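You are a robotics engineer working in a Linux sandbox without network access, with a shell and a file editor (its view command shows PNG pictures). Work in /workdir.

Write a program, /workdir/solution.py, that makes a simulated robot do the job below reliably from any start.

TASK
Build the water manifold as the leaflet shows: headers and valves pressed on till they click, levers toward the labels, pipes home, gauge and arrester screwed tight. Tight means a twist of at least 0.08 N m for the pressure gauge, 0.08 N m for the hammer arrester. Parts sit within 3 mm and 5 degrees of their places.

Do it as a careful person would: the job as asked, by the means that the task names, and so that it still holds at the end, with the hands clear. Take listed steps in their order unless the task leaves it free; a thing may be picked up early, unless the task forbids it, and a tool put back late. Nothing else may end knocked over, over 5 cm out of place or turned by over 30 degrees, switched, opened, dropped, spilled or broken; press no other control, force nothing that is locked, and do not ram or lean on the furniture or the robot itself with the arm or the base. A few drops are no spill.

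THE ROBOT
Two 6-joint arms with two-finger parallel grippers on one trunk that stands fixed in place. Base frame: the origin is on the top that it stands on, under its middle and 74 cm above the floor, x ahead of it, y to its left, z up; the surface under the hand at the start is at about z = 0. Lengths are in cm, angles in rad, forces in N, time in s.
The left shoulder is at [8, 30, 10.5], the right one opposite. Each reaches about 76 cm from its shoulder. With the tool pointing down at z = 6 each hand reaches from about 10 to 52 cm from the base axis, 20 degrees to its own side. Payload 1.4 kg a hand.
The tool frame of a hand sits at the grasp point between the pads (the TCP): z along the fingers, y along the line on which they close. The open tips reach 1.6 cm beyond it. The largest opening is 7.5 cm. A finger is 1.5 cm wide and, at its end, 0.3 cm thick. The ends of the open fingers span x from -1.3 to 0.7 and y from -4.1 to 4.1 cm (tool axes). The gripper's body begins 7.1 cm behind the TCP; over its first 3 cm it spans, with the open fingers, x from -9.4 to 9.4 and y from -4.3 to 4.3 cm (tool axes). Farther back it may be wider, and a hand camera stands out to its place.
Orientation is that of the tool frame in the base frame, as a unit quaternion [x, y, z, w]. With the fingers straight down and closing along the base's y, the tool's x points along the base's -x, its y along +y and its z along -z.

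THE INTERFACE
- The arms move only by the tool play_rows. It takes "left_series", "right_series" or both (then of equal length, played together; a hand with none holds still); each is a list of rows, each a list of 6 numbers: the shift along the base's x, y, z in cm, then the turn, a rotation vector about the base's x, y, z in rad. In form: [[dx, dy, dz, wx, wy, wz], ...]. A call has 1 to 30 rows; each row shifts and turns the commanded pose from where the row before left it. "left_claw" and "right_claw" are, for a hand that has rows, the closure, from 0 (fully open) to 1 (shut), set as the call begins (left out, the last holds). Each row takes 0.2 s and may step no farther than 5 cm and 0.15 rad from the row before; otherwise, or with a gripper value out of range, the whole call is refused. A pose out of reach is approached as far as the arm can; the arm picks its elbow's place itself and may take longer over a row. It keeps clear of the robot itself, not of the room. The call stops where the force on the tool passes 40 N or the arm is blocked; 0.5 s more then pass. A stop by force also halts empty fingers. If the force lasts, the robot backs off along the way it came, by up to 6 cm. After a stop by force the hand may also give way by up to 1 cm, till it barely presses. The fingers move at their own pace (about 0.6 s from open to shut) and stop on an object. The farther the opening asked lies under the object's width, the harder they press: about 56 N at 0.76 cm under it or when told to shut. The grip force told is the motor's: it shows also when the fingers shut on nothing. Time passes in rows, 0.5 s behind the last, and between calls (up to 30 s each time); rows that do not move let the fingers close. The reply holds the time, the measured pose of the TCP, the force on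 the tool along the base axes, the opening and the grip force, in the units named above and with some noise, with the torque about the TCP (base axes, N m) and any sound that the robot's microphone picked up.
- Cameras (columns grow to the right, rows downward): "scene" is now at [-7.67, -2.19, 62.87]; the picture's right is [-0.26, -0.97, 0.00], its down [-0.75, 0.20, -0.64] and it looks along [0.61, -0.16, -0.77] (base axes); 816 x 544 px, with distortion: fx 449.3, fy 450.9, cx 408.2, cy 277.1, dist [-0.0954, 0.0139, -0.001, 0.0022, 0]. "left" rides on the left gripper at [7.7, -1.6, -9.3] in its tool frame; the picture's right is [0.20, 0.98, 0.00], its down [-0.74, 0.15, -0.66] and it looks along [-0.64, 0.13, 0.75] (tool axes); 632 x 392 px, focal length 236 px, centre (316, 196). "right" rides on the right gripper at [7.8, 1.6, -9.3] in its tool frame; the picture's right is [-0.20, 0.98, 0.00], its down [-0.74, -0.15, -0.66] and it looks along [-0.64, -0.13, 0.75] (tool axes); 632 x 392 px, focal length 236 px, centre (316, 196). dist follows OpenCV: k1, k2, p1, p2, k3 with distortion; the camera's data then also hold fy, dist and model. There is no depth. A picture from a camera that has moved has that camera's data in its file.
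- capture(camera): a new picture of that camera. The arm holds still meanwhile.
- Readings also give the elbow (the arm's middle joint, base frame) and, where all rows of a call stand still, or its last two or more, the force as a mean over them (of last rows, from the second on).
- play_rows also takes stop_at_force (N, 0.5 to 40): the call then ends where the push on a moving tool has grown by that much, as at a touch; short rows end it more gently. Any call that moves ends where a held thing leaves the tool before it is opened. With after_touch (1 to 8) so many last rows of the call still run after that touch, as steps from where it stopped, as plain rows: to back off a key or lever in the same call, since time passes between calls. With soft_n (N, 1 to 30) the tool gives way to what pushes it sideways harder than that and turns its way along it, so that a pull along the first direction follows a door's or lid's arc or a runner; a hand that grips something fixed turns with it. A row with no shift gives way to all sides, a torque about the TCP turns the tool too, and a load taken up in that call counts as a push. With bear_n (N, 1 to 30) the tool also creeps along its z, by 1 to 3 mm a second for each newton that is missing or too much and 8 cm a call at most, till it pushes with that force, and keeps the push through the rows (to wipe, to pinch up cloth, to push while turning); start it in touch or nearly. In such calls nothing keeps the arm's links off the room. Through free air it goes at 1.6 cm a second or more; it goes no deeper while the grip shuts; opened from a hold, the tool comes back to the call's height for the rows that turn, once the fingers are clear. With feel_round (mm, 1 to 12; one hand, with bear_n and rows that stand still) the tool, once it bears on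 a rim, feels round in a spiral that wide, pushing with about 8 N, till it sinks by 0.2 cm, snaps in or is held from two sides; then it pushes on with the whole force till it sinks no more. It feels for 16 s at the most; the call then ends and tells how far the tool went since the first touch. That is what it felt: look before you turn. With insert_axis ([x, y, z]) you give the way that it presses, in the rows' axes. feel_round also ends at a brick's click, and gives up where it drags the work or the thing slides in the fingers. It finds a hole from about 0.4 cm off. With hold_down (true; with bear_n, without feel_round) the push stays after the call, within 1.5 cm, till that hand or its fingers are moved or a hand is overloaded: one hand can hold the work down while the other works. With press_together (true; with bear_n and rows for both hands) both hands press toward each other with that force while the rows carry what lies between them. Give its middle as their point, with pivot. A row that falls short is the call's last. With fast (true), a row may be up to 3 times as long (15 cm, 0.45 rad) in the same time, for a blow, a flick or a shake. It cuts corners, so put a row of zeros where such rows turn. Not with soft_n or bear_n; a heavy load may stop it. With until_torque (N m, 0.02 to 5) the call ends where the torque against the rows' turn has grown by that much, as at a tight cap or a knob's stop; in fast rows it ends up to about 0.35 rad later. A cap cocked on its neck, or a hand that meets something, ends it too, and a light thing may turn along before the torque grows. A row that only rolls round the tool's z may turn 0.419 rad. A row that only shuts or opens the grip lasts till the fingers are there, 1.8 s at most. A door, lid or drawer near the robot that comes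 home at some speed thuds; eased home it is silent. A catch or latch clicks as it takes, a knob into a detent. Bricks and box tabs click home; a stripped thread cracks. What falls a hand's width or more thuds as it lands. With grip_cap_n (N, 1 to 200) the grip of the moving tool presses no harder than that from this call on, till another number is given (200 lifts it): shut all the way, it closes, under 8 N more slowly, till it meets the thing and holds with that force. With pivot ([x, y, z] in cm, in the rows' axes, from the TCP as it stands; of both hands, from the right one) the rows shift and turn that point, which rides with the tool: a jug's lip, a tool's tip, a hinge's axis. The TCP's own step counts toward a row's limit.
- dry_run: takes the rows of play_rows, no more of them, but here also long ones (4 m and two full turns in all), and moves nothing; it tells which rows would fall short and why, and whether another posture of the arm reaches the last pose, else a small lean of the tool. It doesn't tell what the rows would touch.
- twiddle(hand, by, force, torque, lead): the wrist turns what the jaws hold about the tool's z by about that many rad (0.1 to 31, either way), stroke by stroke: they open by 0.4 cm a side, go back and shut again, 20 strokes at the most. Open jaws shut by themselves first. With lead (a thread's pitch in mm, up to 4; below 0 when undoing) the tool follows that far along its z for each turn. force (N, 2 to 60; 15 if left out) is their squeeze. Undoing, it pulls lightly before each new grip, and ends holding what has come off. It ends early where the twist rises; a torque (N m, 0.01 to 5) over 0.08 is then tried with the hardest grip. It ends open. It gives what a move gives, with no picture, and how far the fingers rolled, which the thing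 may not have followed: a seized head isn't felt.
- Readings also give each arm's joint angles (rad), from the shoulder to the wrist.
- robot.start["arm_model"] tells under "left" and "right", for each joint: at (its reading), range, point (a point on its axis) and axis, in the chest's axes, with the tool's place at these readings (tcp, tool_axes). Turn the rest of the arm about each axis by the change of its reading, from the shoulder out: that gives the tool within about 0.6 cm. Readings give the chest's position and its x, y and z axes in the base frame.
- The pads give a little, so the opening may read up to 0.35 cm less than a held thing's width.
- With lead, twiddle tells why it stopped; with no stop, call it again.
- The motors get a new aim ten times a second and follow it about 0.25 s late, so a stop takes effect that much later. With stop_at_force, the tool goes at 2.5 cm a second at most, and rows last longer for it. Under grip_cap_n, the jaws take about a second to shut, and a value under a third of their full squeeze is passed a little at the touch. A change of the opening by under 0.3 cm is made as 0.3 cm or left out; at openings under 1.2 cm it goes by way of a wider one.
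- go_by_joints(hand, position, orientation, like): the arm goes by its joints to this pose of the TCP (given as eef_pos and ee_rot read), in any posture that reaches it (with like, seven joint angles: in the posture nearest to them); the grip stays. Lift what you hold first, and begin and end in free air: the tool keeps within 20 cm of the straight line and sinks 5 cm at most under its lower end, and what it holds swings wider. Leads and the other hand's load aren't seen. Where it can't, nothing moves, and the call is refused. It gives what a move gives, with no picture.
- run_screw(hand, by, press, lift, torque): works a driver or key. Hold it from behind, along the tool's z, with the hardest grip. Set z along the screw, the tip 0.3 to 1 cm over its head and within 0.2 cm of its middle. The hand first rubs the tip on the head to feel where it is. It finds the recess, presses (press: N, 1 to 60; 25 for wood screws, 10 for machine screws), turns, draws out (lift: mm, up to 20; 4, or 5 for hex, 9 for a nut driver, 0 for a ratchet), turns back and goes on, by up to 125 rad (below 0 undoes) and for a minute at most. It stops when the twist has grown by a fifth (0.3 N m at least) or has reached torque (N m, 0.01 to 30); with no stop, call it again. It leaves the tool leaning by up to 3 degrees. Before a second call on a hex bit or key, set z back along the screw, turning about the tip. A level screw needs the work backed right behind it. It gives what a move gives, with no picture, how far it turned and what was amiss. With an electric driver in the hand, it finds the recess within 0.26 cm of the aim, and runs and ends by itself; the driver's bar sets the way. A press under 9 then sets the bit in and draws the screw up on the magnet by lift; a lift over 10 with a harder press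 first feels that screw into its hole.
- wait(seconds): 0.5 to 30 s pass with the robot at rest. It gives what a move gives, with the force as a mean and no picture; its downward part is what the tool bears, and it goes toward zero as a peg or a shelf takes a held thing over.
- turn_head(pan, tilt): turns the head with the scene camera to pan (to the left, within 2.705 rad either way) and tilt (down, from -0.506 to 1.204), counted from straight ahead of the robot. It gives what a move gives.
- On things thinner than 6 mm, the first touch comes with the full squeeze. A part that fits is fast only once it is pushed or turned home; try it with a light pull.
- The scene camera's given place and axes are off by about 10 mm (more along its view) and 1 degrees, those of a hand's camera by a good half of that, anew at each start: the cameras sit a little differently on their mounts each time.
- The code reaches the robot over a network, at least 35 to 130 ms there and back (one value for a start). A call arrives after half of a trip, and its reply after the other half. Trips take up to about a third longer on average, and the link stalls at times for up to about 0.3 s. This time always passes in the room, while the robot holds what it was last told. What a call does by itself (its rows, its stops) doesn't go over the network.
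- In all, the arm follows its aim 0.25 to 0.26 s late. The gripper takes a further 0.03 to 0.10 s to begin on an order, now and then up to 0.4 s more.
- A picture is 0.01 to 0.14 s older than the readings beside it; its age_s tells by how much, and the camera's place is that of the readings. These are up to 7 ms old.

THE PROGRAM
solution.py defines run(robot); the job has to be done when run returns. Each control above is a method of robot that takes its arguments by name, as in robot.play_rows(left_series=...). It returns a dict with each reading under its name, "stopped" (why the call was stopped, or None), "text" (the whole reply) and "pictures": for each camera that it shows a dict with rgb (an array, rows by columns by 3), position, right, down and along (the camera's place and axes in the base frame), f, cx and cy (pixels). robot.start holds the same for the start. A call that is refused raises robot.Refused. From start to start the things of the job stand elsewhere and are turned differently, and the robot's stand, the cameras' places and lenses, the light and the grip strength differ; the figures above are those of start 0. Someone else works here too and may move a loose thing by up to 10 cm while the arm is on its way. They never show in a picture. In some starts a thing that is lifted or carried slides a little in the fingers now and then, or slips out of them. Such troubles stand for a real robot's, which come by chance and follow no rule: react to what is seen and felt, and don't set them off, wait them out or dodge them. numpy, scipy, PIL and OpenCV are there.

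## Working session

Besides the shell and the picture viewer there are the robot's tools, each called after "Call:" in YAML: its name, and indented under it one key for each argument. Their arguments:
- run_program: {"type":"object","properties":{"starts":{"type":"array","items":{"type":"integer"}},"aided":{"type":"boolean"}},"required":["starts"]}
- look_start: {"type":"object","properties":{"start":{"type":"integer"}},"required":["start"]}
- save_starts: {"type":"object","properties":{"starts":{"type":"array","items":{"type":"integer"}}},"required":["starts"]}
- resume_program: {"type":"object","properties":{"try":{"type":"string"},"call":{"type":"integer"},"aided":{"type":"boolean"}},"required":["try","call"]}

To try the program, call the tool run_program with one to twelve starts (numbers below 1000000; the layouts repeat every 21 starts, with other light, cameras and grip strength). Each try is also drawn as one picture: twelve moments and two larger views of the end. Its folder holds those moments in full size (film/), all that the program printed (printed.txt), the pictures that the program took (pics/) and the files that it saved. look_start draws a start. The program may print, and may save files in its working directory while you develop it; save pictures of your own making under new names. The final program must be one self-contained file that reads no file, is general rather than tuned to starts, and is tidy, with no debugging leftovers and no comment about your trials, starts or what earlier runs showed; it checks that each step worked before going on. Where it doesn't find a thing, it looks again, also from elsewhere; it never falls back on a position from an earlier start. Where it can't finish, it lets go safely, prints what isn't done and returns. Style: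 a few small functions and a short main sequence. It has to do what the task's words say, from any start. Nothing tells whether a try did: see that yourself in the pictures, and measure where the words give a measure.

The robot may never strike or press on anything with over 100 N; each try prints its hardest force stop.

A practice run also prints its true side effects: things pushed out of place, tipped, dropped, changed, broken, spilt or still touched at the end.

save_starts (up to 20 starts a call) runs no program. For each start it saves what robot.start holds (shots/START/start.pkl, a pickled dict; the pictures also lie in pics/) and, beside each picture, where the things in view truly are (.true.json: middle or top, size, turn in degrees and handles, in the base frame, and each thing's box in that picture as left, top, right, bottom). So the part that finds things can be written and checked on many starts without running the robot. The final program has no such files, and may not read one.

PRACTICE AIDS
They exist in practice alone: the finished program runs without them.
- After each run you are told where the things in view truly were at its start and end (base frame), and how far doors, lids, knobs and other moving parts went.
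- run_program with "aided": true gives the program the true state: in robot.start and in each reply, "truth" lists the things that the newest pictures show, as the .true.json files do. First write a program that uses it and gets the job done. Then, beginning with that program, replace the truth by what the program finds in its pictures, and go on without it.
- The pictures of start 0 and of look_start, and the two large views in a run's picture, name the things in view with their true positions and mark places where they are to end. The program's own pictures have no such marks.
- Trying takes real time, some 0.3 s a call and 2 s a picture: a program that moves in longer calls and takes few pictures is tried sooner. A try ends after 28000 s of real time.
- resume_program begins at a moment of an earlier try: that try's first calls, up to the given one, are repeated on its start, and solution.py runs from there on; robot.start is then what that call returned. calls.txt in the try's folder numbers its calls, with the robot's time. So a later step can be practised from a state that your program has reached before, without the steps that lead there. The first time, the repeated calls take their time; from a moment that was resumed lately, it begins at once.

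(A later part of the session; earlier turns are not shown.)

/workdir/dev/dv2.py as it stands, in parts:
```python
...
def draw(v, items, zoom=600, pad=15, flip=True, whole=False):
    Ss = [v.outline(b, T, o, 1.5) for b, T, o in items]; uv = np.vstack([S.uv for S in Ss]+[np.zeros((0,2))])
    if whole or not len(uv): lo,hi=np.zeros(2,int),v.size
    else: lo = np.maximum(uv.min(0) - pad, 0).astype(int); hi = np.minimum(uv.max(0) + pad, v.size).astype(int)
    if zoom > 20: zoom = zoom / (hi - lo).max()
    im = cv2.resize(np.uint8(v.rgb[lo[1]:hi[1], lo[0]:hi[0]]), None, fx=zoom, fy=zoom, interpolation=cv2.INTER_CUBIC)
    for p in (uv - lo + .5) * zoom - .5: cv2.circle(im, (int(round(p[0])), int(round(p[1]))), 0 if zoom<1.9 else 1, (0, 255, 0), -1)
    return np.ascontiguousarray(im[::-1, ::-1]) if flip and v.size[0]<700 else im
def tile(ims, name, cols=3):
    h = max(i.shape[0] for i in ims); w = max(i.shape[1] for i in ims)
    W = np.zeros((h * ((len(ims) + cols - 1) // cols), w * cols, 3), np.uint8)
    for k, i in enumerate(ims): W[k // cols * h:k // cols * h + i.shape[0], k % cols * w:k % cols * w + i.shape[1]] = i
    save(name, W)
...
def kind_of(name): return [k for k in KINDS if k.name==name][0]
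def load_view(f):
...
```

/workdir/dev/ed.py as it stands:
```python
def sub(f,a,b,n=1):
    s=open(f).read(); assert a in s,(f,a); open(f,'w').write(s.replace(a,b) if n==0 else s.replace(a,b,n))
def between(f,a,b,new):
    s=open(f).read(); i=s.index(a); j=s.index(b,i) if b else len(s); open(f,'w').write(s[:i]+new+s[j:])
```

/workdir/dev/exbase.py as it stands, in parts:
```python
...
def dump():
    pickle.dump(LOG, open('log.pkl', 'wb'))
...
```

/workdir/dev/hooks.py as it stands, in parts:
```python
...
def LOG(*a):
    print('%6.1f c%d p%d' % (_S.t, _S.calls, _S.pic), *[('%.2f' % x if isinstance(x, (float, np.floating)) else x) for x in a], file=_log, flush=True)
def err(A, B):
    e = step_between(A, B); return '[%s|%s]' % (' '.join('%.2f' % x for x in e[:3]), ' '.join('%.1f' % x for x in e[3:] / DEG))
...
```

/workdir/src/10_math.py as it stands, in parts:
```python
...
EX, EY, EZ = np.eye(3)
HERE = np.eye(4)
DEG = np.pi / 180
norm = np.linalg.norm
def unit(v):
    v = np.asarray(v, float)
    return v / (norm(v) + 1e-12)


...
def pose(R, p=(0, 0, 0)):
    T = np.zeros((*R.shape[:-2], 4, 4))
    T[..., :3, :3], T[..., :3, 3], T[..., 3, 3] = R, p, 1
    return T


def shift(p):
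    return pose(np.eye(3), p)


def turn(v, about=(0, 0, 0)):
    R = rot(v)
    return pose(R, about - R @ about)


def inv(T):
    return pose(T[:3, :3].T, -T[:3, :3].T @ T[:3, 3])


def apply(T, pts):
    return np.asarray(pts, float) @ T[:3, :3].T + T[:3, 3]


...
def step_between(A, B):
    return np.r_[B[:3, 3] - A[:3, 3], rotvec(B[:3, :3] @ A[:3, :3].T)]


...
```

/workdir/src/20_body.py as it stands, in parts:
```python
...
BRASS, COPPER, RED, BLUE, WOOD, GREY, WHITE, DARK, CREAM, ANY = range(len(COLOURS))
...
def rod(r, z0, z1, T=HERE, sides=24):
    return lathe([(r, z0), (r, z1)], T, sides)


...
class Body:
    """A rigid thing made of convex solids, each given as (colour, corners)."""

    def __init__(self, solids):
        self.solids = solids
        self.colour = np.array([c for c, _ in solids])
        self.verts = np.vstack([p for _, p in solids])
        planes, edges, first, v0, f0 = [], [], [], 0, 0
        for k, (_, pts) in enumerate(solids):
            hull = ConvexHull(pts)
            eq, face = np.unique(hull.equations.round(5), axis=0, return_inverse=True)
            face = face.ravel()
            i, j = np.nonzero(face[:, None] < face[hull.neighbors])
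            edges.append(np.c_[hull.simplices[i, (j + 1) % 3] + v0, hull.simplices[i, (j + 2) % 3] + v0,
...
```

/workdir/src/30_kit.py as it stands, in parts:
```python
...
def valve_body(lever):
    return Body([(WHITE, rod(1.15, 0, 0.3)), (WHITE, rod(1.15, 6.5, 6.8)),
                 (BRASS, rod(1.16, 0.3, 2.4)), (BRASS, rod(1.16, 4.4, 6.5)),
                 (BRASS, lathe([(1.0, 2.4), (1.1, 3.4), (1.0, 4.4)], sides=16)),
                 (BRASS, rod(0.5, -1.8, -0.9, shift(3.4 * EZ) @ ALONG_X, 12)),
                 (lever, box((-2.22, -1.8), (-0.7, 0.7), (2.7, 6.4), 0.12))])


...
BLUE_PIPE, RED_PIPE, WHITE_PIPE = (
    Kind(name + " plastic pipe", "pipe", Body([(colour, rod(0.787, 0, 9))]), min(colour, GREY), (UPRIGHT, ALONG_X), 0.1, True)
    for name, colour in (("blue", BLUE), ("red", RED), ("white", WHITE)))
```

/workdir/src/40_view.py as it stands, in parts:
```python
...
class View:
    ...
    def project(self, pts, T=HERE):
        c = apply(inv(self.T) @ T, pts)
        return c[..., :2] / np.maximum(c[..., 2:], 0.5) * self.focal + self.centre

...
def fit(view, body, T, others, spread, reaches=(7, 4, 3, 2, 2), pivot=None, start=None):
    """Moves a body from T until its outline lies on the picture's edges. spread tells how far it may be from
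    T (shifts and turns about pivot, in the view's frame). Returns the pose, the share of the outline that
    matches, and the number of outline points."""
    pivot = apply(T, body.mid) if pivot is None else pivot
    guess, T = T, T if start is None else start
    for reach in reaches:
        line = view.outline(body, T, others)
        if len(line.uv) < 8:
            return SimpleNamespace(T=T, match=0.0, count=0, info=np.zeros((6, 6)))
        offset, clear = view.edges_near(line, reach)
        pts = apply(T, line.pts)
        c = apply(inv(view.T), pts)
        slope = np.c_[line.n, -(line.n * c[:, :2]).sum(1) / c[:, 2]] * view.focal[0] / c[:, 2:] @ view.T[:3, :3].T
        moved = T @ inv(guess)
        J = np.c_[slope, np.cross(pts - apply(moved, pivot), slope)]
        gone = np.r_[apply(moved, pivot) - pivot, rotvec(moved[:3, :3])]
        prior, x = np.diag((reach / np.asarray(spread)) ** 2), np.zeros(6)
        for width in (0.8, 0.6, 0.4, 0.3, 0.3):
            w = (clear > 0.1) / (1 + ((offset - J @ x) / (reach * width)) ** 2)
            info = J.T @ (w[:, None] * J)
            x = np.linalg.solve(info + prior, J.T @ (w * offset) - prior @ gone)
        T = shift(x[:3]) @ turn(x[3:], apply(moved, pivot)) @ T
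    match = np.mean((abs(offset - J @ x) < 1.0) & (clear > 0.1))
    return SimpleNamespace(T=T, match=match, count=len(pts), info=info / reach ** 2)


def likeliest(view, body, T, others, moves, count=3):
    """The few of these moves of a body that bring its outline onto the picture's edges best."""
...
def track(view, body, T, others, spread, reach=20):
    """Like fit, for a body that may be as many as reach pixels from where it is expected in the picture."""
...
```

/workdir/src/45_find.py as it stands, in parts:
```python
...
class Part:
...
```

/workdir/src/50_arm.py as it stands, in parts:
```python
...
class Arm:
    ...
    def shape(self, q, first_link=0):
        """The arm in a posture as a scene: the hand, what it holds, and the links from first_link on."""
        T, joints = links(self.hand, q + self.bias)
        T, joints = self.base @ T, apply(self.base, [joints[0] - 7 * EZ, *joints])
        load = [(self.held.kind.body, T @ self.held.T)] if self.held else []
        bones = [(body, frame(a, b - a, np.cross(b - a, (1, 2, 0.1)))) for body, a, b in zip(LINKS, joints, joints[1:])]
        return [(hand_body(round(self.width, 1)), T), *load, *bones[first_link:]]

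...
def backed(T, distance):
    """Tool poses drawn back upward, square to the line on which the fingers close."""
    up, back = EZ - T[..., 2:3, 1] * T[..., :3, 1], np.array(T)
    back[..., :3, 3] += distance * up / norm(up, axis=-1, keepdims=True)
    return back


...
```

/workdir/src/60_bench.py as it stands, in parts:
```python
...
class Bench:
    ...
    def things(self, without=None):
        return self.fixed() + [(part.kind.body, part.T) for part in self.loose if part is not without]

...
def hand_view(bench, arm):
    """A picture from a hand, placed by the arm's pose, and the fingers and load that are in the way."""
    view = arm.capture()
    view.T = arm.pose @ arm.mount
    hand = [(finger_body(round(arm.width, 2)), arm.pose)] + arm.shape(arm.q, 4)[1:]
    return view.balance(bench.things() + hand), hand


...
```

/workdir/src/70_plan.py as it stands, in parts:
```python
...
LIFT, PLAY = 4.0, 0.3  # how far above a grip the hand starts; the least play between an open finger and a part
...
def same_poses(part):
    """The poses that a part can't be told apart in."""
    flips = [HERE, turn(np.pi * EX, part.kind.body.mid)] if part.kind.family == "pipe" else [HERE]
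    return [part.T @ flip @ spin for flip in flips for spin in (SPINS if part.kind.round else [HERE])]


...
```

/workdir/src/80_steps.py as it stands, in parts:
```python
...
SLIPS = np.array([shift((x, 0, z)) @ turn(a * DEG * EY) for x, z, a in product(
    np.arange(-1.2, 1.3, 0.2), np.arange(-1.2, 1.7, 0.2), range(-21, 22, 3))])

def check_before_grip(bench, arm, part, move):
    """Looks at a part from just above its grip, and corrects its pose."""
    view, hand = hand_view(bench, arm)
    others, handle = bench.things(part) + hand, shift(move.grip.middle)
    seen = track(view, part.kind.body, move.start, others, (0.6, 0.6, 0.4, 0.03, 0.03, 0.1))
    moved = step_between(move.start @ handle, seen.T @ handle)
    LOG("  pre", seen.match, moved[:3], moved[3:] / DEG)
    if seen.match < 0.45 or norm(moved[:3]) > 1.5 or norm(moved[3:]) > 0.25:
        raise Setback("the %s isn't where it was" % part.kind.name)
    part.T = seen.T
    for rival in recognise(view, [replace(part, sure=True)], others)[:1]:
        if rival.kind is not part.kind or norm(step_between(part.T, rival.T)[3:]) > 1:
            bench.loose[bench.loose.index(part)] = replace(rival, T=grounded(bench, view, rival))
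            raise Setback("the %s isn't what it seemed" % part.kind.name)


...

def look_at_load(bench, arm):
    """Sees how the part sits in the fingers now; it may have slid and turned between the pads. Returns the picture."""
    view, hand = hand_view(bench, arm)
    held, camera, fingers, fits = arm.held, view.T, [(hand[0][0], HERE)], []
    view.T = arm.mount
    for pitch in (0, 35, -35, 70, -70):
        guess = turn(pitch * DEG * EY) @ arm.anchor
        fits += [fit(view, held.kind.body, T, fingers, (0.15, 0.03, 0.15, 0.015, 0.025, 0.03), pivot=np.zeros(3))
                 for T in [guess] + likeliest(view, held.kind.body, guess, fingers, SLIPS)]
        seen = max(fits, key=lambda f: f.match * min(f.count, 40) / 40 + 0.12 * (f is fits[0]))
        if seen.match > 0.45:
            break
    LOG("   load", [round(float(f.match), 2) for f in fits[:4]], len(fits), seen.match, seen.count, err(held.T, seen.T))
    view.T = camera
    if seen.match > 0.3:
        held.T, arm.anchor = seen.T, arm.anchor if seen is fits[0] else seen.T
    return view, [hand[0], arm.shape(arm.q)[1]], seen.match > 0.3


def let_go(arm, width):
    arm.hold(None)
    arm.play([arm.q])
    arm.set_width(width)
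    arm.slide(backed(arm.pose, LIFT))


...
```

```bash
cd /workdir; cat dev/hooks.py dev/build.sh dev/ev5.py dev/u2.py dev/dv2.py dev/ex6.py dev/sb.sh dev/lg.sh dev/ed.py; du -sh runs; df -h . | tail -1
```

```text
# ---- dev hooks
import pickle as _pk, time as _tm, os as _os, traceback as _tb
np.set_printoptions(precision=2, suppress=True, linewidth=200)
_log = open('log.txt', 'w'); _S = SimpleNamespace(t=0, n=0, pic=0, truth=None, bench=None, views=[], calls=0)
def LOG(*a):
    print('%6.1f c%d p%d' % (_S.t, _S.calls, _S.pic), *[('%.2f' % x if isinstance(x, (float, np.floating)) else x) for x in a], file=_log, flush=True)
def err(A, B):
    e = step_between(A, B); return '[%s|%s]' % (' '.join('%.2f' % x for x in e[:3]), ' '.join('%.1f' % x for x in e[3:] / DEG))
class Spy:
    def __init__(s, r):
        s.r = r; s.start = dict(r.start); s.Refused = r.Refused
        if 'left' not in s.start.get('pictures', {}): s.start['pictures'] = {h: r.capture(camera=h)['pictures'][h] for h in ('left', 'right')}
    def __getattr__(s, name):
        f = getattr(s.r, name)
        def g(**kw):
            out = f(**kw); _S.t = out.get('time', _S.t); _S.calls += 1
            if name == 'capture': _S.pic += 1; _S.truth = out.get('truth')
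            extra = [l for l in out['text'].split('\n') if l and not l.startswith(('left_', 'right_', 'chest', 'head', 'time', 'left joints', 'right joints', 'truth'))]
            extra = [l for l in extra if not l.startswith('stops so far')]
            if extra and name != 'capture': LOG('   say', name, ' / '.join(extra)[:300])
            return out
        return g
def wrap(name, after, owner=None):
    f = getattr(owner, name) if owner else globals()[name]
    def g(*a, **k):
        t0 = _tm.process_time(); out = f(*a, **k); after(out, _tm.process_time() - t0, *a, **k); return out
    if owner: setattr(owner, name, g)
    else: globals()[name] = g
def keep(tag, view, **kw):
    d = dict(tag=tag, rgb=np.uint8(view.rgb), focal=view.focal, centre=view.centre, T=view.T, truth=_S.truth, t=_S.t, **kw); b = _S.bench
    if b: d.update(plate=b.plate, mounted=[(p.kind.name, p.T) for p in b.mounted], loose=[(p.kind.name, p.T) for p in b.loose], arms=[dict(q=a.q, pose=a.pose, width=a.width, base=a.base, bias=a.bias, mount=a.mount, held=a.held and (a.held.kind.name, a.held.T)) for a in b.arms])
    _pk.dump(d, open('view%03d.pkl' % _S.pic, 'wb'))
wrap('__init__', lambda o, dt, s, r: setattr(_S, 'bench', s), Bench)
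wrap('hand_view', lambda o, dt, b, arm: keep(arm.hand, o[0]))
wrap('head_view', lambda o, dt, b: keep('scene', o[0]))
wrap('track', lambda o, dt, v, body, T, *a, **k: LOG('   track', len(body.solids), 'm', o.match, 'n', o.count, err(T, o.T), 'cpu', dt))
wrap('learn_mount', lambda o, dt, b, arm: LOG('mount', arm.hand, o, err(arm.told_mount, arm.mount)))
wrap('calibrate', lambda o, dt, arm, s: LOG('calib', arm.hand, len(s), arm.bias / DEG, err(HERE, arm.base), err(arm.finger_mount, arm.mount), 'cpu', dt))
wrap('travel', lambda o, dt, b, arm, q: LOG(' travel', arm.hand, arm.pose[:3, 3], 'miss', err(arm.pose_at(q), arm.pose), 'cpu', dt))
def _wt(arm):
    if not arm.held: return 0.0
    q = arm.q; a0 = inverse(arm.hand, arm.aim_for(q)) - arm.sag - q
    return float((inverse(arm.hand, arm.aim) - q)[:4] * STIFFNESS[:4] / BAND[:4] ** 2 / STIFFNESS[:4] @ a0[:4] / (a0[:4] / BAND[:4] ** 2 @ a0[:4]) * arm.held.kind.weight)
wrap('settle', lambda o, dt, arm, T, *a, **k: LOG(' settle', arm.hand, 'miss', err(T, arm.pose), 'F', arm.reply[arm.hand + '_force'], 'tare', arm.tare), Arm)
wrap('update', lambda o, dt, *a, **k: LOG('update', 'cpu', dt, '; '.join('%s %s %.2f' % (p.kind.name[:9], p.place.round(1), p.match) for p in o)))
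def _desc(m):
    if not m: return 'NONE'
    T = m.start @ m.grip.T; G = m.goal @ m.grip.T
    return '%s steps %d h%s w%.1f/%.1f tilt %.0f->%.0f to %s up%.0f cost %.1f' % (m.arm.hand, m.steps, np.round(m.grip.middle, 1), m.width, m.release, angle(T[:3, 2], -EZ) / DEG, angle(G[:3, 2], -EZ) / DEG, m.goal[:3, 3].round(0), m.goal[2, 2], m.cost)
wrap('plan', lambda o, dt, b, part, seat, *a: LOG('PLAN', part.kind.name, part.place, _desc(o), 'cpu', dt))
wrap('set_width', lambda o, dt, arm, w, **k: LOG(' width', w, '->', arm.width, 'grip', arm.reply[arm.hand + '_finger_force']), Arm)
def _true_of(kind, near):
    W = _S.bench.plate @ inv(shift((36.3, -10, PLATE_TOP)))
    c = [(norm(apply(W, t['centre']) - near), apply(W, t['centre']), t) for t in _S.truth or [] if t['name'] == kind.name]
    return min(c, key=lambda x: x[0]) if c else None
def _held(o, dt, b, arm, *a):
    p = apply(arm.pose @ arm.held.T, arm.held.kind.body.mid); t = _true_of(arm.held.kind, p)
    if t: LOG('   held est-true', p - t[1], 'true', t[2]['centre'], 'yaw', t[2]['yaw'], 'tilt', t[2]['tilt'])
wrap('look_at_load', _held)
def _left(o, dt, b, arm, move, seat):
    p = apply(b.plate @ seat.T, seat.kind.body.mid); t = _true_of(seat.kind, p)
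    if t: LOG('DONE', seat.kind.name, 'true-seat', t[1] - p, 'true', t[2]['centre'], 'yaw', t[2]['yaw'], 'tilt', t[2]['tilt'], t[2]['foot_top_z'])
wrap('fit_on', _left); wrap('screw_tight', lambda o, dt, b, seat: _left(o, dt, b, 0, 0, seat))
def _ck(o, dt, b, *a):
    if any(x.held for x in b.arms): return
    _pk.dump(dict(plate=b.plate, mounted=[SEATS.index(p) for p in b.mounted], loose=[(p.kind.name, p.T, p.match, p.sure) for p in b.loose], pic=_S.pic, calls=_S.calls,
        arms=[{k: v for k, v in vars(x).items() if k not in ('robot', 'reply')} for x in b.arms], slack={SEATS.index(k): v for k, v in b.slack.items()}, rest={k: v for k, v in vars(b).items() if k not in ('robot', 'arms', 'plate', 'built', 'mounted', 'loose', 'slack')}), open('ck%d.pkl' % _S.calls, 'wb')); LOG('CK', _S.calls)
wrap('advance', _ck)
_prepare = prepare
def prepare(b):
    robot = b.robot
    if robot.start['time'] < 1:
        _prepare(b); LOG('STOCK', [k.name for k in KINDS if b.misses(k)], len(b.loose)); _ck(0, 0, b); return
    c = [d for f in open('/workdir/dev/resume.txt').read().split() for d in [_pk.load(open('/workdir/runs/' + f, 'rb'))]]
    d = min(c, key=lambda d: sum(norm(a['told'][:3, 3] - robot.start[a['hand'] + '_eef_pos']) for a in d['arms']))
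    vars(b).update(d['rest']); b.plate = d['plate']
    _S.calls, _S.pic = d['calls'], d['pic']
    b.slack = {SEATS[k]: v for k, v in d['slack'].items()}
    for k in d['mounted']: b.add(SEATS[k])
    b.loose = [Part([k for k in KINDS if k.name == n][0], *r) for n, *r in d['loose']]
    for x, a in zip(b.arms, d['arms']): vars(x).update({k: v for k, v in a.items() if k not in ('told', 'aim', 'width')})
_advance = advance
def advance(b, step):
    if step and _S.t - _S.last > 700: LOG('TIMEOUT'); raise KeyboardInterrupt
    n = len(b.mounted) - len(b.slack); _advance(b, step)
    if len(b.mounted) - len(b.slack) > n: _S.last = _S.t
_stand_clear = stand_clear
def stand_clear(b):
    import sys
    if sys.exc_info()[0] is not KeyboardInterrupt: _stand_clear(b)
_run = run
def run(robot):
    _S.last = robot.start['time'] + 200
    try: _run(Spy(robot))
    except BaseException: LOG(_tb.format_exc()); print(_tb.format_exc()[-300:])
    LOG('cpu total', _tm.process_time())
#!/bin/bash
# usage: build.sh [extra dev files...]; with no arguments builds the clean solution
cd /workdir; cat src/*.py "$@" > solution.py; python3 -m py_compile solution.py && wc -l solution.py
"""in-hand + drift evaluation on saved episodes: ev5.py family [colour]"""
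from dv2 import *
import dv2
from multiprocessing import Pool
dv2.LOG=lambda *a:None; dv2.err=lambda *a:''
eps=pickle.load(open('eps23.pkl','rb'))
def one(e):
    K=kind_of(e['name']); out=[]; H=anchor=e['H0']; 
    # the grip-time pose, redone with the present pre-grip fit
    f0=e['rows'][0]['f']; fp=f0[:-7]+'%03d.pkl'%(e['rows'][0]['p']-1)
    pre=PRE.get((e['s'],e['rows'][0]['p']))
    if pre is not None: H=anchor=e['H0']@pre
    for r in e['rows'][:NV]:
        L=load_view(r['f']); A=L.arm; b=L.b
        b.built=PLATE.body; m=b.mounted; b.mounted=[]
        for p in m: b.add(p)
        A.held=Part(K,H); A.anchor=anchor
        dv2.hand_view=lambda bench,arm:(L.v,L.hid)
        view,hand,sure=dv2.look_at_load(b,A); H,anchor=A.held.T,A.anchor
        t=r['true']; c=np.array(t['centre'])
        if min(abs(c[0]-32.8),abs(c[0]-42.8))>1.5 or abs(c[1]+11)>15 or c[2]<6: continue
        try: D=dv2.drift(b,view,hand)
        except Setback: D=HERE*np.nan
        T=inv(L.W)@inv(D)@A.pose@H
        tl=np.degrees(np.arccos(abs(T[2,2]))); tt=min(t['tilt'],180-t['tilt'])
        yaw=(np.degrees(np.arctan2(T[1,0],T[0,0]))-90-t['yaw']+180)%360-180 if K.family in('valve','header') else 0
        out.append(np.r_[apply(T,K.body.mid)-c,tl-tt,yaw,sure,r['p']])
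    return e['s'],e['name'],np.array(out)
if __name__=='__main__':
    NV=int(os.environ.get('NV',4)); PRE=pickle.load(open('pre23.pkl','rb')) if os.path.exists('pre23.pkl') and not os.environ.get('NOPRE') else {}
    sel=[e for e in eps if sys.argv[1] in e['name'] and len(e['rows'])>=4]
    with Pool(2) as P: R=[r for r in P.map(one,sel) if len(r[2])]
    A=np.vstack([r[2] for r in R]); print(len(R),'episodes; nan',np.isnan(A[:,0]).sum(),'unsure',(A[:,5]==0).sum()); A=A[~np.isnan(A[:,0])]
    print('mean',A[:,:5].mean(0).round(2),'sd',A[:,:5].std(0).round(2),'p95',np.percentile(abs(A[:,:5]),95,axis=0).round(2))
    for s,n,a in R:
        k=np.nanargmax(np.nan_to_num(norm(a[:,:2],axis=1)+abs(a[:,3:5]).max(1)/10,nan=9))
        if not (norm(a[k,:2])<0.25 and abs(a[k,3:5]).max()<2.5 and abs(a[k,2])<.35): print(s,n[:9],'p%d'%a[k,6],a[k,:6].round(2))
from dv2 import *
import re
# episodes of holding: predicted (no slip) vs truth
eps=[]
for d in sorted(glob.glob('/workdir/runs/023_start*')):
    s=int(d.split('start')[1]); cur=None
    for f in sorted(glob.glob(d+'/view*.pkl')):
        D=pickle.load(open(f,'rb')); D.pop('rgb')
        if D['tag']=='scene' or 'arms' not in D: cur=None; continue
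        a=D['arms'][D['tag']=='right']
        if not a['held']: cur=None; continue
        name,H=a['held']; K=kind_of(name); W=D['plate']@inv(P0)
        if cur is None or cur['name']!=name: cur=dict(s=s,name=name,H0=H,rows=[],hand=D['tag']); eps.append(cur)
        p=apply(a['pose']@H,K.body.mid)
        c=[(norm(apply(W,t['centre'])-p),t) for t in D['truth'] or [] if t['name']==name]
        if not c: continue
        t=min(c,key=lambda x:x[0])[1]
        cur['rows'].append(dict(f=f,p=int(f[-7:-4]),t=D['t'],pose=a['pose'],H=H,W=W,true=t,width=a['width']))
pickle.dump(eps,open('eps23.pkl','wb'))
print(len(eps)); print(eps[0]['rows'][0]['true'])
import os
os.environ['OPENBLAS_NUM_THREADS']='1'
import sys,glob,json,pickle,time
from PIL import Image
for _f in sorted(glob.glob('/workdir/src/*.py')): exec(compile(open(_f).read(),_f,'exec'))
np.set_printoptions(precision=3, suppress=True, linewidth=170)
def rundir(n,s='*'): return sorted(glob.glob(f'/workdir/runs/{n:03d}_start{s}'))[0]
def save(n,a): Image.fromarray(np.uint8(a)).save(f'/workdir/v/{n}.png')
def truth(s):
    return list({(t['name'],tuple(t['centre'])):t for f in glob.glob(f'/workdir/shots/{s}/pics/*.true.json') for t in json.load(open(f))['things']}.values())
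def draw(v, items, zoom=600, pad=15, flip=True, whole=False):
    Ss = [v.outline(b, T, o, 1.5) for b, T, o in items]; uv = np.vstack([S.uv for S in Ss]+[np.zeros((0,2))])
    if whole or not len(uv): lo,hi=np.zeros(2,int),v.size
    else: lo = np.maximum(uv.min(0) - pad, 0).astype(int); hi = np.minimum(uv.max(0) + pad, v.size).astype(int)
    if zoom > 20: zoom = zoom / (hi - lo).max()
    im = cv2.resize(np.uint8(v.rgb[lo[1]:hi[1], lo[0]:hi[0]]), None, fx=zoom, fy=zoom, interpolation=cv2.INTER_CUBIC)
    for p in (uv - lo + .5) * zoom - .5: cv2.circle(im, (int(round(p[0])), int(round(p[1]))), 0 if zoom<1.9 else 1, (0, 255, 0), -1)
    return np.ascontiguousarray(im[::-1, ::-1]) if flip and v.size[0]<700 else im
def tile(ims, name, cols=3):
    h = max(i.shape[0] for i in ims); w = max(i.shape[1] for i in ims)
    W = np.zeros((h * ((len(ims) + cols - 1) // cols), w * cols, 3), np.uint8)
    for k, i in enumerate(ims): W[k // cols * h:k // cols * h + i.shape[0], k % cols * w:k % cols * w + i.shape[1]] = i
    save(name, W)
def ortho(v,x0,x1,y0,y1,z,s=20):
    X,Y=np.meshgrid(np.arange(x1,x0,-1/s),np.arange(y1,y0,-1/s),indexing='ij')
    uv=v.project(np.stack([X,Y,X*0+z],-1)).astype(np.float32)
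    return np.uint8(np.clip(cv2.remap(v.rgb,uv[...,0],uv[...,1],cv2.INTER_CUBIC),0,255))
P0=shift((36.3,-10,PLATE_TOP))
def kind_of(name): return [k for k in KINDS if k.name==name][0]
def load_view(f):
    d=pickle.load(open(f,'rb')); v=View.__new__(View); v.rgb=np.float32(d['rgb']); v.focal=d['focal']; v.centre=d['centre']; v.T=d['T']; v.size=np.array(v.rgb.shape[1::-1])
    b=Bench.__new__(Bench); b.plate=d['plate']; b.mounted=[Part(kind_of(n),T) for n,T in d['mounted']]; b.loose=[Part(kind_of(n),T) for n,T in d['loose']]; b.arms=[]
    b.built=PLATE.body
    b.built=joined([p for p in b.mounted if p.kind.family=="header"])
    for h,a in zip(SIDE,d['arms']):
        A=Arm.__new__(Arm); A.hand=h; A.told=forward(h,a['q']); A.width=a['width']; A.base=a['base']; A.bias=a['bias']; A.mount=a['mount']; A.held=a['held'] and Part(kind_of(a['held'][0]),a['held'][1]); b.arms.append(A)
    if d['tag']=='scene': hid=[p for A in b.arms for p in A.shape(A.q)]; A=None
    else: A=b.arms[d['tag']=='right']; hid=[(finger_body(round(A.width,2)),A.pose)]+A.shape(A.q,4)[1:]
    v.balance(b.things()+hid)
    return SimpleNamespace(v=v,b=b,hid=hid,arm=A,d=d,W=b.plate@inv(P0))
def est_truth(p,W):
    """centre, yaw, tilt of a found part in the truth's terms"""
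    T=inv(W)@p.T; return apply(T,p.kind.body.mid), np.degrees(np.arccos(T[2,2]))
PAL=np.uint8([(230,200,0),(220,110,50),(255,0,0),(0,60,255),(110,85,60),(150,150,150),(255,255,255),(0,0,0),(250,240,200),(60,90,60)])
import pickle
def run(robot):
    rng=np.random.default_rng(0); out=[]
    L,R=arms=[Arm(robot,h) for h in SIDE]
    def go(a,q): a.follow([raised(a,a.q,10),raised(a,q,6),q])
    go(L,PARKED['left'])
    def probe(a,goal):
        P=np.linspace(a.q,goal,25); T=[a.aim]+[forward(a.hand,q) for q in P[1:]]
        r=robot.dry_run(**{a.hand+'_series':[step_between(A,B).tolist() for A,B in zip(T,T[1:])]})
        out.append((a.hand,P,[x.q for x in arms],a.width,r['text']))
    def sample(a,box):
        while True:
            p=box(); lean=rot(rng.uniform(0,55)*DEG*rot(rng.uniform(0,6.3)*EZ)[0])
            q=inverse(a.hand,pose(lean@rot(rng.uniform(0,6.3)*EZ)@DOWN,p))
            if leeway(q)>0.05: return q
    go(R,inverse('right',pose(DOWN,(26,-30,16))))
    for w in (7.5,3.5):
        R.set_width(w)
        for i in range(120): probe(R,sample(R,lambda:(6,-30,rng.uniform(1.5,6))+rng.uniform(7,15)*rot(rng.uniform(-1.2,1.4)*EZ)[:,0]))
    for i in range(140): probe(R,sample(R,lambda:np.r_[rng.uniform(6,22),rng.uniform(-22,14),rng.uniform(1.5,14)]))
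    for i in range(100): probe(R,sample(R,lambda:np.r_[rng.uniform(12,34),rng.uniform(12,34),rng.uniform(1.5,14)]))
    pickle.dump(out,open('dry.pkl','wb')); print(out[0][-1][-300:])
#!/bin/bash
# sb.sh RUN [starts]: setbacks and finished parts, compactly
r=$(printf %03d $1); shift
for d in ${@:-$(ls -d /workdir/runs/${r}_start* | sed 's/.*start//' | sort -n)}; do echo -n "== $d: "
grep -E "SETBACK|DONE|DROPPED|Error|TIMEOUT" /workdir/runs/${r}_start$d/log.txt | python3 -c "
import sys,re
o=[];last=None
for l in sys.stdin:
    w=l.split()
    if 'DONE' in l: k='+'+w[4][0]+w[5][0]; s=k
    else: k=re.sub(r'\bthe |lever |plastic |hammer |pressure |water ','',' '.join(w[4:] if 'SETBACK' in l else w[3:]))[:48]; s='[%.0f %s]'%(float(w[0]),k) if w[0][0].isdigit() else l.strip()
    if k==last and k[0]!='+': o[-1]+='*'
    else: o.append(s)
    last=k
print(' '.join(o))"; done
#!/bin/bash
# lg.sh RUN START [from-time] [to-time] [grep -v pattern]
awk -v a=${3:-0} -v b=${4:-99999} '$1+0>=a && $1+0<=b || $1+0==0' /workdir/runs/$(printf %03d $1)_start$2/log.txt | grep -v -E "${5:-calib|travel|width| CK |track}" | sed -E 's/^ +//; s/ c[0-9]+ p/ p/; s/ +/ /g; s/\[ /[/g; s/ cpu [0-9.]+//' | cut -c1-${W:-190}
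def sub(f,a,b,n=1):
    s=open(f).read(); assert a in s,(f,a); open(f,'w').write(s.replace(a,b) if n==0 else s.replace(a,b,n))
def between(f,a,b,new):
    s=open(f).read(); i=s.index(a); j=s.index(b,i) if b else len(s); open(f,'w').write(s[:i]+new+s[j:])
6.7G	runs
/dev/vda        252G  8.8G   73G  11% /
```

```bash
cd /workdir/dev; cat u1.py; python3 - <<'E'
import pickle
eps=pickle.load(open('eps23.pkl','rb'))
for e in eps:
    if 'white' in e['name']: print(e['s'],e['hand'],[r['p'] for r in e['rows']][:8],len(e['rows']))
E
```

```text
from dv2 import *
import sys
ims=[]
for a in sys.argv[2:]:
    s,p=map(int,a.split(':'))
    L=load_view(f'/workdir/runs/{int(sys.argv[1]):03d}_start{s}/view{p:03d}.pkl'); A=L.arm
    items=[(A.held.kind.body,A.pose@A.held.T,L.hid[:1])] if A and A.held else [(p.kind.body,p.T,L.hid) for p in L.b.loose]
    im=draw(L.v,items,whole=True,zoom=1.0)
    ims.append(im[60:392,130:500] if A and A.held else cv2.resize(im,(370*632//632,370*392//632)) if 0 else im)
tile(ims,'a',3 if ims[0].shape[1]<400 else 2)
11 right [273, 274, 275, 276, 277, 278, 279, 280] 149
12 right [328, 329, 330, 331, 332, 333, 334, 335] 8
12 right [341, 342] 2
12 right [344, 345] 2
12 right [347, 348, 349, 350, 351, 352, 353, 354] 13
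12 left [363, 364, 365, 366, 367, 368, 369, 370] 73
13 right [215, 216, 217, 218, 219, 220, 221, 222] 155
2 right [226, 227, 228, 229, 230, 231] 6
5 right [255, 256, 257, 258, 259, 260, 261, 262] 25
5 right [286, 287, 288, 289, 290, 291, 292, 293] 20
6 right [125, 126] 2
6 right [276, 277, 278, 279, 280, 281, 282, 283] 15
8 right [275, 276, 277, 278, 279, 280, 281, 282] 96
```

```bash
cd /workdir/dev; cat > w1.py <<'E'
from dv2 import *
import sys
ims=[]
for a in sys.argv[2:]:
    s,p=map(int,a.split(':'))
    L=load_view(f'/workdir/runs/{int(sys.argv[1]):03d}_start{s}/view{p:03d}.pkl')
    im=np.uint8(L.v.rgb)[::-1,::-1][70:330,190:450]
    ims.append(cv2.resize(im,None,fx=1.15,fy=1.15,interpolation=cv2.INTER_CUBIC))
tile(ims,'a',4)
E
python3 w1.py 23 11:272 11:275 13:214 13:217 8:274 8:277 5:288 6:279
```

```text
(no output)
```

View /workdir/v/a.png

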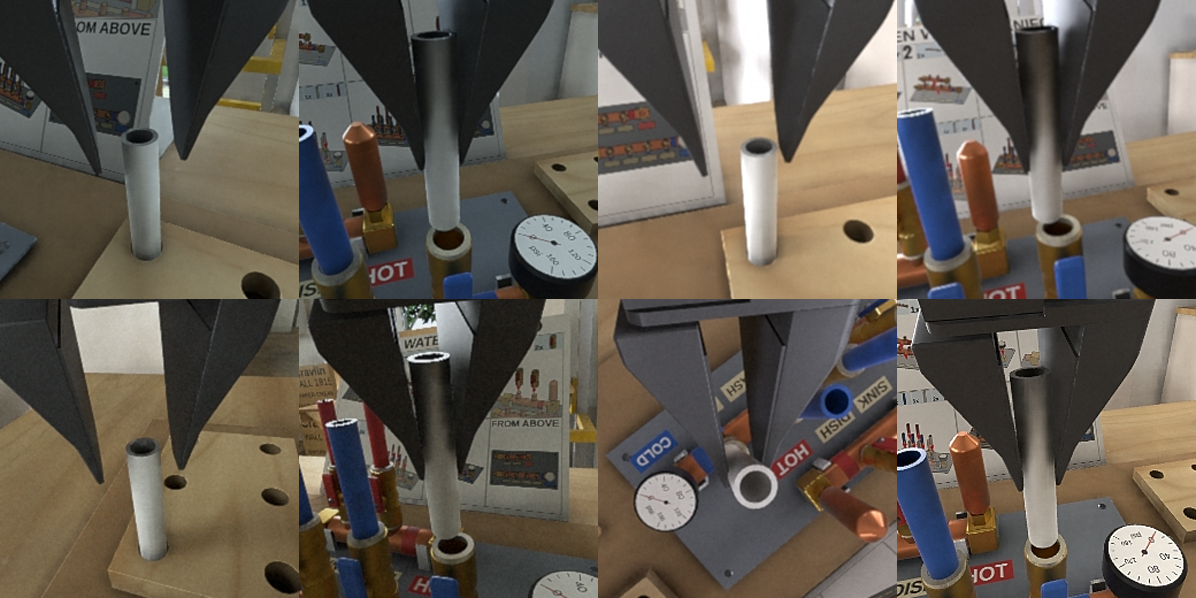

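```bash
cd /workdir/dev; cat > w2.py <<'E'
"""redo the pre-grip fits of the saved episodes: w2.py old|new"""
from dv2 import *
import dv2
from multiprocessing import Pool
eps=pickle.load(open('eps23.pkl','rb'))
def one(e):
    r=e['rows'][0]; fp=r['f'][:-7]+'%03d.pkl'%(r['p']-1)
    if not os.path.exists(fp): return
    L=load_view(fp); K=kind_of(e['name'])
    if L.arm is None or L.arm.held: return
    tool=backed(r['pose'],-LIFT); c=apply(tool@e['H0'],K.body.mid)
    parts=[p for p in L.b.loose if p.kind is K and norm(p.place-c)<2]
    if not parts: return
    part=min(parts,key=lambda p:norm(p.place-c))
    start=min(same_poses(part),key=lambda T:norm(step_between(T,tool@e['H0'])[3:]))
    if sys.argv[1]=='old': seen=track(L.v,K.body,start,L.b.things(part)+L.hid,(0.6,0.6,0.4,0.03,0.03,0.1))
    else: seen=dv2.locate(L.v,K,start,L.b.things(part)+L.hid)
    t=min([t for t in L.d['truth'] if t['name']==K.name] or [None],key=lambda t:norm(apply(L.W,t['centre'])-c) if t else 0)
    return (e['s'],r['p']),dict(T=seen.T,match=seen.match,tool=tool,H0=e['H0'],name=K.name,true=t,W=L.W,eye=L.v.T[:3,3],start=start)
if __name__=='__main__':
    sel=[e for e in eps if len(sys.argv)<3 or sys.argv[2] in e['name']]
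    with Pool(2) as P: R=dict(r for r in P.map(one,sel) if r)
    if sys.argv[1]=='old': pickle.dump(R,open('pre_old.pkl','wb'))
    else:
        O=pickle.load(open('pre_old.pkl','rb')); pre=pickle.load(open('pre23.pkl','rb')) if os.path.exists('pre23.pkl') else {}
        for k,r in R.items():
            off=step_between(HERE,inv(r['tool'])@r['T']@inv(O[k]['T'])@r['tool'])
            pre[k]=inv(r['H0'])@shift(off[:3]*(1,0,1))@turn(off[4]*EY)@r['H0']
        pickle.dump(pre,open('pre23.pkl','wb'))
    for name in sorted({r['name'] for r in R.values()}):
        A=[]
        for k,r in R.items():
            if r['name']!=name or not r['true']: continue
            c=apply(r['T'],kind_of(name).body.mid); d=c-apply(r['W'],r['true']['centre']); a=unit((c-r['eye'])*(1,1,0))
            tl=np.degrees(np.arccos(abs(r['T'][2,2]))); tt=min(r['true']['tilt'],180-r['true']['tilt'])
            A.append([d@a,d@np.cross(EZ,a),d[2],tl-tt,r['match']])
        A=np.array(A); print('%-22s'%name,len(A),'mean',A.mean(0).round(2),'sd',A.std(0).round(2))
E
time python3 w2.py old
```

```text
blue lever valve       93 mean [-0.   -0.09  0.03 -0.06  0.84] sd [0.21 0.17 0.14 0.95 0.07]
blue plastic pipe      24 mean [-0.02 -0.15 -0.17  0.96  0.93] sd [0.25 0.15 0.07 0.6  0.06]
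cold water header      16 mean [-0.23  0.14 -0.04  0.52  0.82] sd [0.12 0.16 0.16 0.23 0.06]
hammer arrester        28 mean [-0.04  0.11 -0.06 -0.09  0.83] sd [0.24 0.14 0.17 0.43 0.06]
hot water header       27 mean [-0.07  0.09 -0.05  0.22  0.8 ] sd [0.26 0.17 0.24 0.73 0.05]
pressure gauge         20 mean [ 0.13  0.09 -0.15  1.23  0.76] sd [0.23 0.21 0.23 0.88 0.08]
red lever valve        51 mean [ 0.03 -0.12  0.05 -0.12  0.82] sd [0.22 0.18 0.15 0.88 0.11]
red plastic pipe       33 mean [ 0.15 -0.07 -0.2   1.09  0.91] sd [0.28 0.12 0.15 0.97 0.1 ]
white plastic pipe     13 mean [-0.31 -0.    0.02 -1.06  0.91] sd [0.24 0.24 0.45 6.76 0.11]
real	0m31.651s
user	0m57.641s
sys	0m1.877s
```

```bash
cd /workdir/dev; cat > edit1.py <<'E'
from ed import *
S='/workdir/src/'
sub(S+'20_body.py','''    """A rigid thing made of convex solids, each given as (colour, corners)."""

    def __init__(self, solids):
        self.solids = solids
''','''    """A rigid thing made of convex solids, each given as (colour, corners). spin tells how readily it turns
    about its z axis."""

    def __init__(self, solids, spin=0.0):
        self.solids, self.spin = solids, spin
''')
sub(S+'30_kit.py','''(2.7, 6.4), 0.12))])
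''','''(2.7, 6.4), 0.12))], spin=0.2)


def pipe_body(colour):
    bores = [(DARK, rod(0.56, z - 0.005, z + 0.005)) for z in (0, 9) if colour == WHITE]
    return Body([(colour, rod(0.787, 0, 9)), *bores])
''')
sub(S+'30_kit.py','Body([(colour, rod(0.787, 0, 9))]), min','pipe_body(colour), min')
sub(S+'40_view.py','''    guess, T = T, T if start is None else start
''','''    spin = body.spin * np.r_[np.cross(T[:3, 2], pivot - T[:3, 3]), T[:3, 2]]
    firmness = np.linalg.inv(np.diag(np.square(spread)) + np.outer(spin, spin))
    guess, T = T, T if start is None else start
''')
sub(S+'40_view.py','prior, x = np.diag((reach / np.asarray(spread)) ** 2), np.zeros(6)','prior, x = reach ** 2 * firmness, np.zeros(6)')
sub(S+'80_steps.py','''def check_before_grip(''','''def spun(kind, T):
    """The poses to try for a part that is expected at T."""
    return [T @ turn(a * DEG * EZ) for a in ((0, 28, -28) if kind.body.spin else (0,))]


def locate(view, kind, T, others):
    fits = [track(view, kind.body, guess, others, (0.6, 0.6, 0.4, 0.03, 0.03, 0.1)) for guess in spun(kind, T)]
    return max(fits, key=lambda f: f.match)


def check_before_grip(''')
between(S+'80_steps.py','def look_at_load(','def let_go(','''def look_at_load(bench, arm):
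    """Sees how the part sits in the fingers now; it may have slid and turned between the pads. Returns the picture."""
    def merit(seen):
        slip = step_between(HERE, seen.T @ inv(arm.anchor))
        return seen.match * min(seen.count / 40, 1) - min(abs(slip[4]) * 2.3, 0.25) - 0.05 * norm(slip[:3])

    view, hand = hand_view(bench, arm)
    held, camera, fingers, fits = arm.held, view.T, [(hand[0][0], HERE)], []
    view.T = arm.mount
    for pitch in (0, 35, -35, 70, -70):
        guess = turn(pitch * DEG * EY) @ arm.anchor
        starts = spun(held.kind, guess) + [T for slips in SLIPS for T in likeliest(view, held.kind.body, guess, fingers, slips, 2)]
        fits += [fit(view, held.kind.body, T, fingers, (0.15, 0.03, 0.15, 0.015, 0.02, 0.03), pivot=np.zeros(3)) for T in starts]
        seen = max(fits, key=lambda f: merit(f) + 0.06 * (f is fits[0]))
        if seen.match > 0.45:
            break
    LOG("   load", [round(float(f.match), 2) for f in fits[:7]], len(fits), seen.match, seen.count, err(held.T, seen.T))
    view.T = camera
    if seen.match > 0.3:
        held.T, arm.anchor = seen.T, arm.anchor if seen is fits[0] else seen.T
    return view, [hand[0], arm.shape(arm.q)[1]], seen.match > 0.3


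''')
between(S+'80_steps.py','SLIPS = ','def spun','''SLIPS = [np.array([shift((x, 0, z)) @ turn(a * DEG * EY) for x, z, a in product(
    np.arange(-1.2, 1.3, 0.2), np.arange(-1.2, 1.7, 0.2), angles)]) for angles in ((0,), range(-21, 22, 3))]


''')
E
python3 edit1.py; python3 w2.py new pipe; python3 w2.py new valve; python3 ev5.py pipe
```

```text
blue plastic pipe      24 mean [-0.02 -0.15 -0.17  0.96  0.93] sd [0.25 0.15 0.07 0.6  0.06]
red plastic pipe       33 mean [ 0.15 -0.07 -0.2   1.09  0.91] sd [0.28 0.12 0.15 0.97 0.1 ]
white plastic pipe     13 mean [-0.27 -0.01  0.19 -0.99  0.89] sd [0.2  0.21 0.33 6.76 0.11]
blue lever valve       93 mean [ 0.01 -0.09  0.02 -0.04  0.86] sd [0.22 0.17 0.15 0.95 0.06]
red lever valve        51 mean [ 0.04 -0.12  0.05 -0.14  0.86] sd [0.21 0.18 0.16 0.86 0.07]
47 episodes; nan 2 unsure 2
mean [ 0.08 -0.05 -0.09 -0.47  0.  ] sd [0.2  0.1  0.15 1.5  0.  ] p95 [0.39 0.22 0.37 2.8  0.  ]
11 red plast p225 [-0.32  0.02  0.   -0.57  0.    1.  ]
11 white pla p274 [-0.22 -0.12  0.04 -0.71  0.    1.  ]
12 red plast p254 [ 0.78 -0.14  0.07  6.86  0.    1.  ]
12 blue plas p286 [ 0.37 -0.04 -0.34 -0.86  0.    1.  ]
12 white pla p330 [-0.31 -0.07 -0.02 -2.08  0.    1.  ]
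12 white pla p364 [-0.65  0.29  0.04 -6.68  0.    1.  ]
16 red plast p171 [ 0.45 -0.13 -0.19 -0.1   0.    1.  ]
2 red plast p184 [nan nan nan nan  0.  1.]
2 white pla p227 [-0.18 -0.33 -0.01 -0.49  0.    1.  ]
5 red plast p221 [ 0.24 -0.09 -0.26 -0.38  0.    1.  ]
5 blue plas p237 [ 0.26  0.03 -0.12 -2.97  0.    1.  ]
6 red plast p239 [ 0.24 -0.07 -0.24 -0.4   0.    1.  ]
8 red plast p229 [ 0.33  0.1  -0.42  0.83  0.    1.  ]
8 blue plas p249 [ 0.35 -0.03 -0.11 -1.35  0.    1.  ]
8 blue plas p257 [ 0.34 -0.   -0.3  -0.98  0.    1.  ]
8 blue plas p269 [ 0.3  -0.11 -0.07 -1.77  0.    1.  ]
8 white pla p277 [ 0.06 -0.26  0.    0.97  0.    1.  ]
```

```bash
cd /workdir/dev; cat > w3.py <<'E'
"""overlay of the present in-hand fit: w3.py s:p ..."""
from ev5 import *
PRE=pickle.load(open('pre23.pkl','rb')); ims=[]
for a in sys.argv[1:]:
    s,p=map(int,a.split(':'))
    e=[e for e in eps if e['s']==s and any(r['p']==p for r in e['rows'])][0]
    K=kind_of(e['name']); H=anchor=e['H0']@PRE.get((s,e['rows'][0]['p']),HERE)
    for r in e['rows']:
        if r['p']>p: break
        L=load_view(r['f']); A=L.arm; A.held=Part(K,H); A.anchor=anchor
        dv2.hand_view=lambda bench,arm:(L.v,L.hid)
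        dv2.LOG=lambda *x:print(a,r['p'],*x,step_between(HERE,A.held.T@inv(e['H0'])).round(2)) if r['p']==p else None
        dv2.look_at_load(L.b,A); H,anchor=A.held.T,A.anchor; last=r
    print('   vs grip time',(step_between(HERE,H@inv(e['H0']))*[1,1,1,57,57,57]).round(2),'true tilt',last['true']['tilt'])
    ims.append(draw(L.v,[(K.body,A.pose@H,L.hid[:1])],zoom=380,pad=25))
tile(ims,'a',4)
E
python3 w3.py 12:254 12:364 8:229 16:171 | cut -c1-200
```

```text
12:254 254    load [0.73, 0.83, 0.77, 0.78, 0.83] 5 0.8255813953488372 86  [ 0.25 -0.03  0.29  0.01  0.01 -0.01]
   vs grip time [-0.35 -0.04 -0.25  0.61 -0.03 -0.95] true tilt 3
12:364 364    load [0.63, 0.59, 0.44, 0.59, 0.51] 5 0.632183908045977 87  [-0.73 -0.03  0.05 -0.01  0.25  0.02]
   vs grip time [-0.74 -0.03  0.05 -0.37 14.13  1.19] true tilt 9
8:229 229    load [0.88, 0.88, 0.63, 0.85, 0.81] 5 0.8795180722891566 83  [-0.18  0.02  0.3  -0.    0.01  0.01]
   vs grip time [-0.18  0.02  0.31 -0.28  0.74  0.36] true tilt 0
16:171 171    load [0.76, 0.37, 0.67, 0.37, 0.72] 5 0.7553191489361702 94  [ 0.15  0.03  0.04 -0.    0.02  0.  ]
   vs grip time [-0.02  0.02 -0.07 -0.19  0.42  0.1 ] true tilt 1
```

View /workdir/v/a.png

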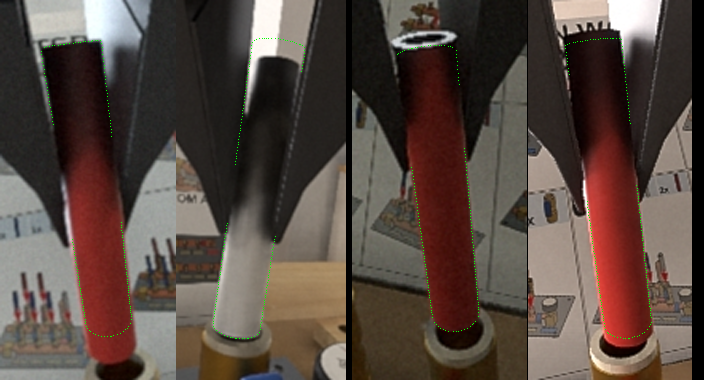

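```bash
cd /workdir/dev; cat > edit2.py <<'E'
from ed import *
S='/workdir/src/'
sub(S+'80_steps.py','''    held, camera, fingers, fits = arm.held, view.T, [(hand[0][0], HERE)], []
    view.T = arm.mount
''','''    held, near, fingers, fits = arm.held, copy(view), [(hand[0][0], HERE)], []
    near.T = arm.mount
    if held.kind.family == "pipe" and abs(held.T[2, 2]) > 0.6:  # deep between the fingers, it is too dark to tell
        near.size = np.array([view.size[0], int(near.project(-float(os.environ.get('CZ',1.2)) * EZ)[1])])
''')
sub(S+'80_steps.py','likeliest(view, held','likeliest(near, held')
sub(S+'80_steps.py','fits += [fit(view, held','fits += [fit(near, held')
sub(S+'80_steps.py','''    view.T = camera
''','')
sub(S+'80_steps.py','0.06 * (f is fits[0])','0.03 * (f is fits[0])')
E
python3 edit2.py; python3 ev5.py pipe; CZ=0 python3 ev5.py pipe | head -2;  CZ=2 python3 ev5.py pipe | head -2
```

```text
47 episodes; nan 2 unsure 0
mean [ 0.07 -0.06 -0.12  0.02  0.  ] sd [0.26 0.13 0.27 1.66 0.  ] p95 [0.6  0.23 0.65 2.68 0.  ]
11 red plast p193 [ 0.36 -0.06 -0.41  0.    0.    1.  ]
11 blue plas p238 [-0.29  0.09  0.21  0.43  0.    1.  ]
12 red plast p254 [ 0.68 -0.13 -0.95  7.06  0.    1.  ]
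12 blue plas p265 [ 0.23  0.12 -0.41  0.02  0.    1.  ]
12 blue plas p273 [ 0.38  0.02 -0.32 -0.45  0.    1.  ]
12 blue plas p286 [ 0.34 -0.05 -0.28 -0.83  0.    1.  ]
12 white pla p329 [ 0.33 -0.1  -0.1  -2.3   0.    1.  ]
12 white pla p366 [-1.13  0.6  -0.18  8.39  0.    1.  ]
13 red plast p163 [ 0.26 -0.05 -0.72 -0.21  0.    1.  ]
13 red plast p181 [ 0.31 -0.13 -0.54  0.65  0.    1.  ]
13 white pla p217 [-0.28 -0.03  0.1  -1.23  0.    1.  ]
16 red plast p169 [ 0.77 -0.19 -0.89  0.32  0.    1.  ]
2 red plast p178 [-0.07 -0.06 -0.62 -0.64  0.    1.  ]
2 red plast p184 [nan nan nan nan  0.  1.]
2 blue plas p218 [-0.12 -0.26  0.09 -0.55  0.    1.  ]
2 white pla p227 [-0.23 -0.44  0.36 -0.43  0.    1.  ]
5 red plast p201 [ 0.55 -0.18 -0.44 -0.13  0.    1.  ]
5 blue plas p236 [ 0.11 -0.1   0.25 -3.42  0.    1.  ]
6 red plast p237 [ 0.27 -0.08 -0.26 -0.76  0.    1.  ]
8 blue plas p258 [ 0.31  0.01 -0.1   0.1   0.    1.  ]
8 blue plas p269 [ 0.31 -0.13 -0.15 -1.05  0.    1.  ]
47 episodes; nan 2 unsure 0
mean [ 0.06 -0.07 -0.11  0.02  0.  ] sd [0.27 0.13 0.29 1.67 0.  ] p95 [0.6  0.31 0.75 2.68 0.  ]
47 episodes; nan 2 unsure 0
mean [ 0.09 -0.06 -0.15  0.02  0.  ] sd [0.27 0.13 0.29 1.67 0.  ] p95 [0.66 0.24 0.64 2.67 0.  ]
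```

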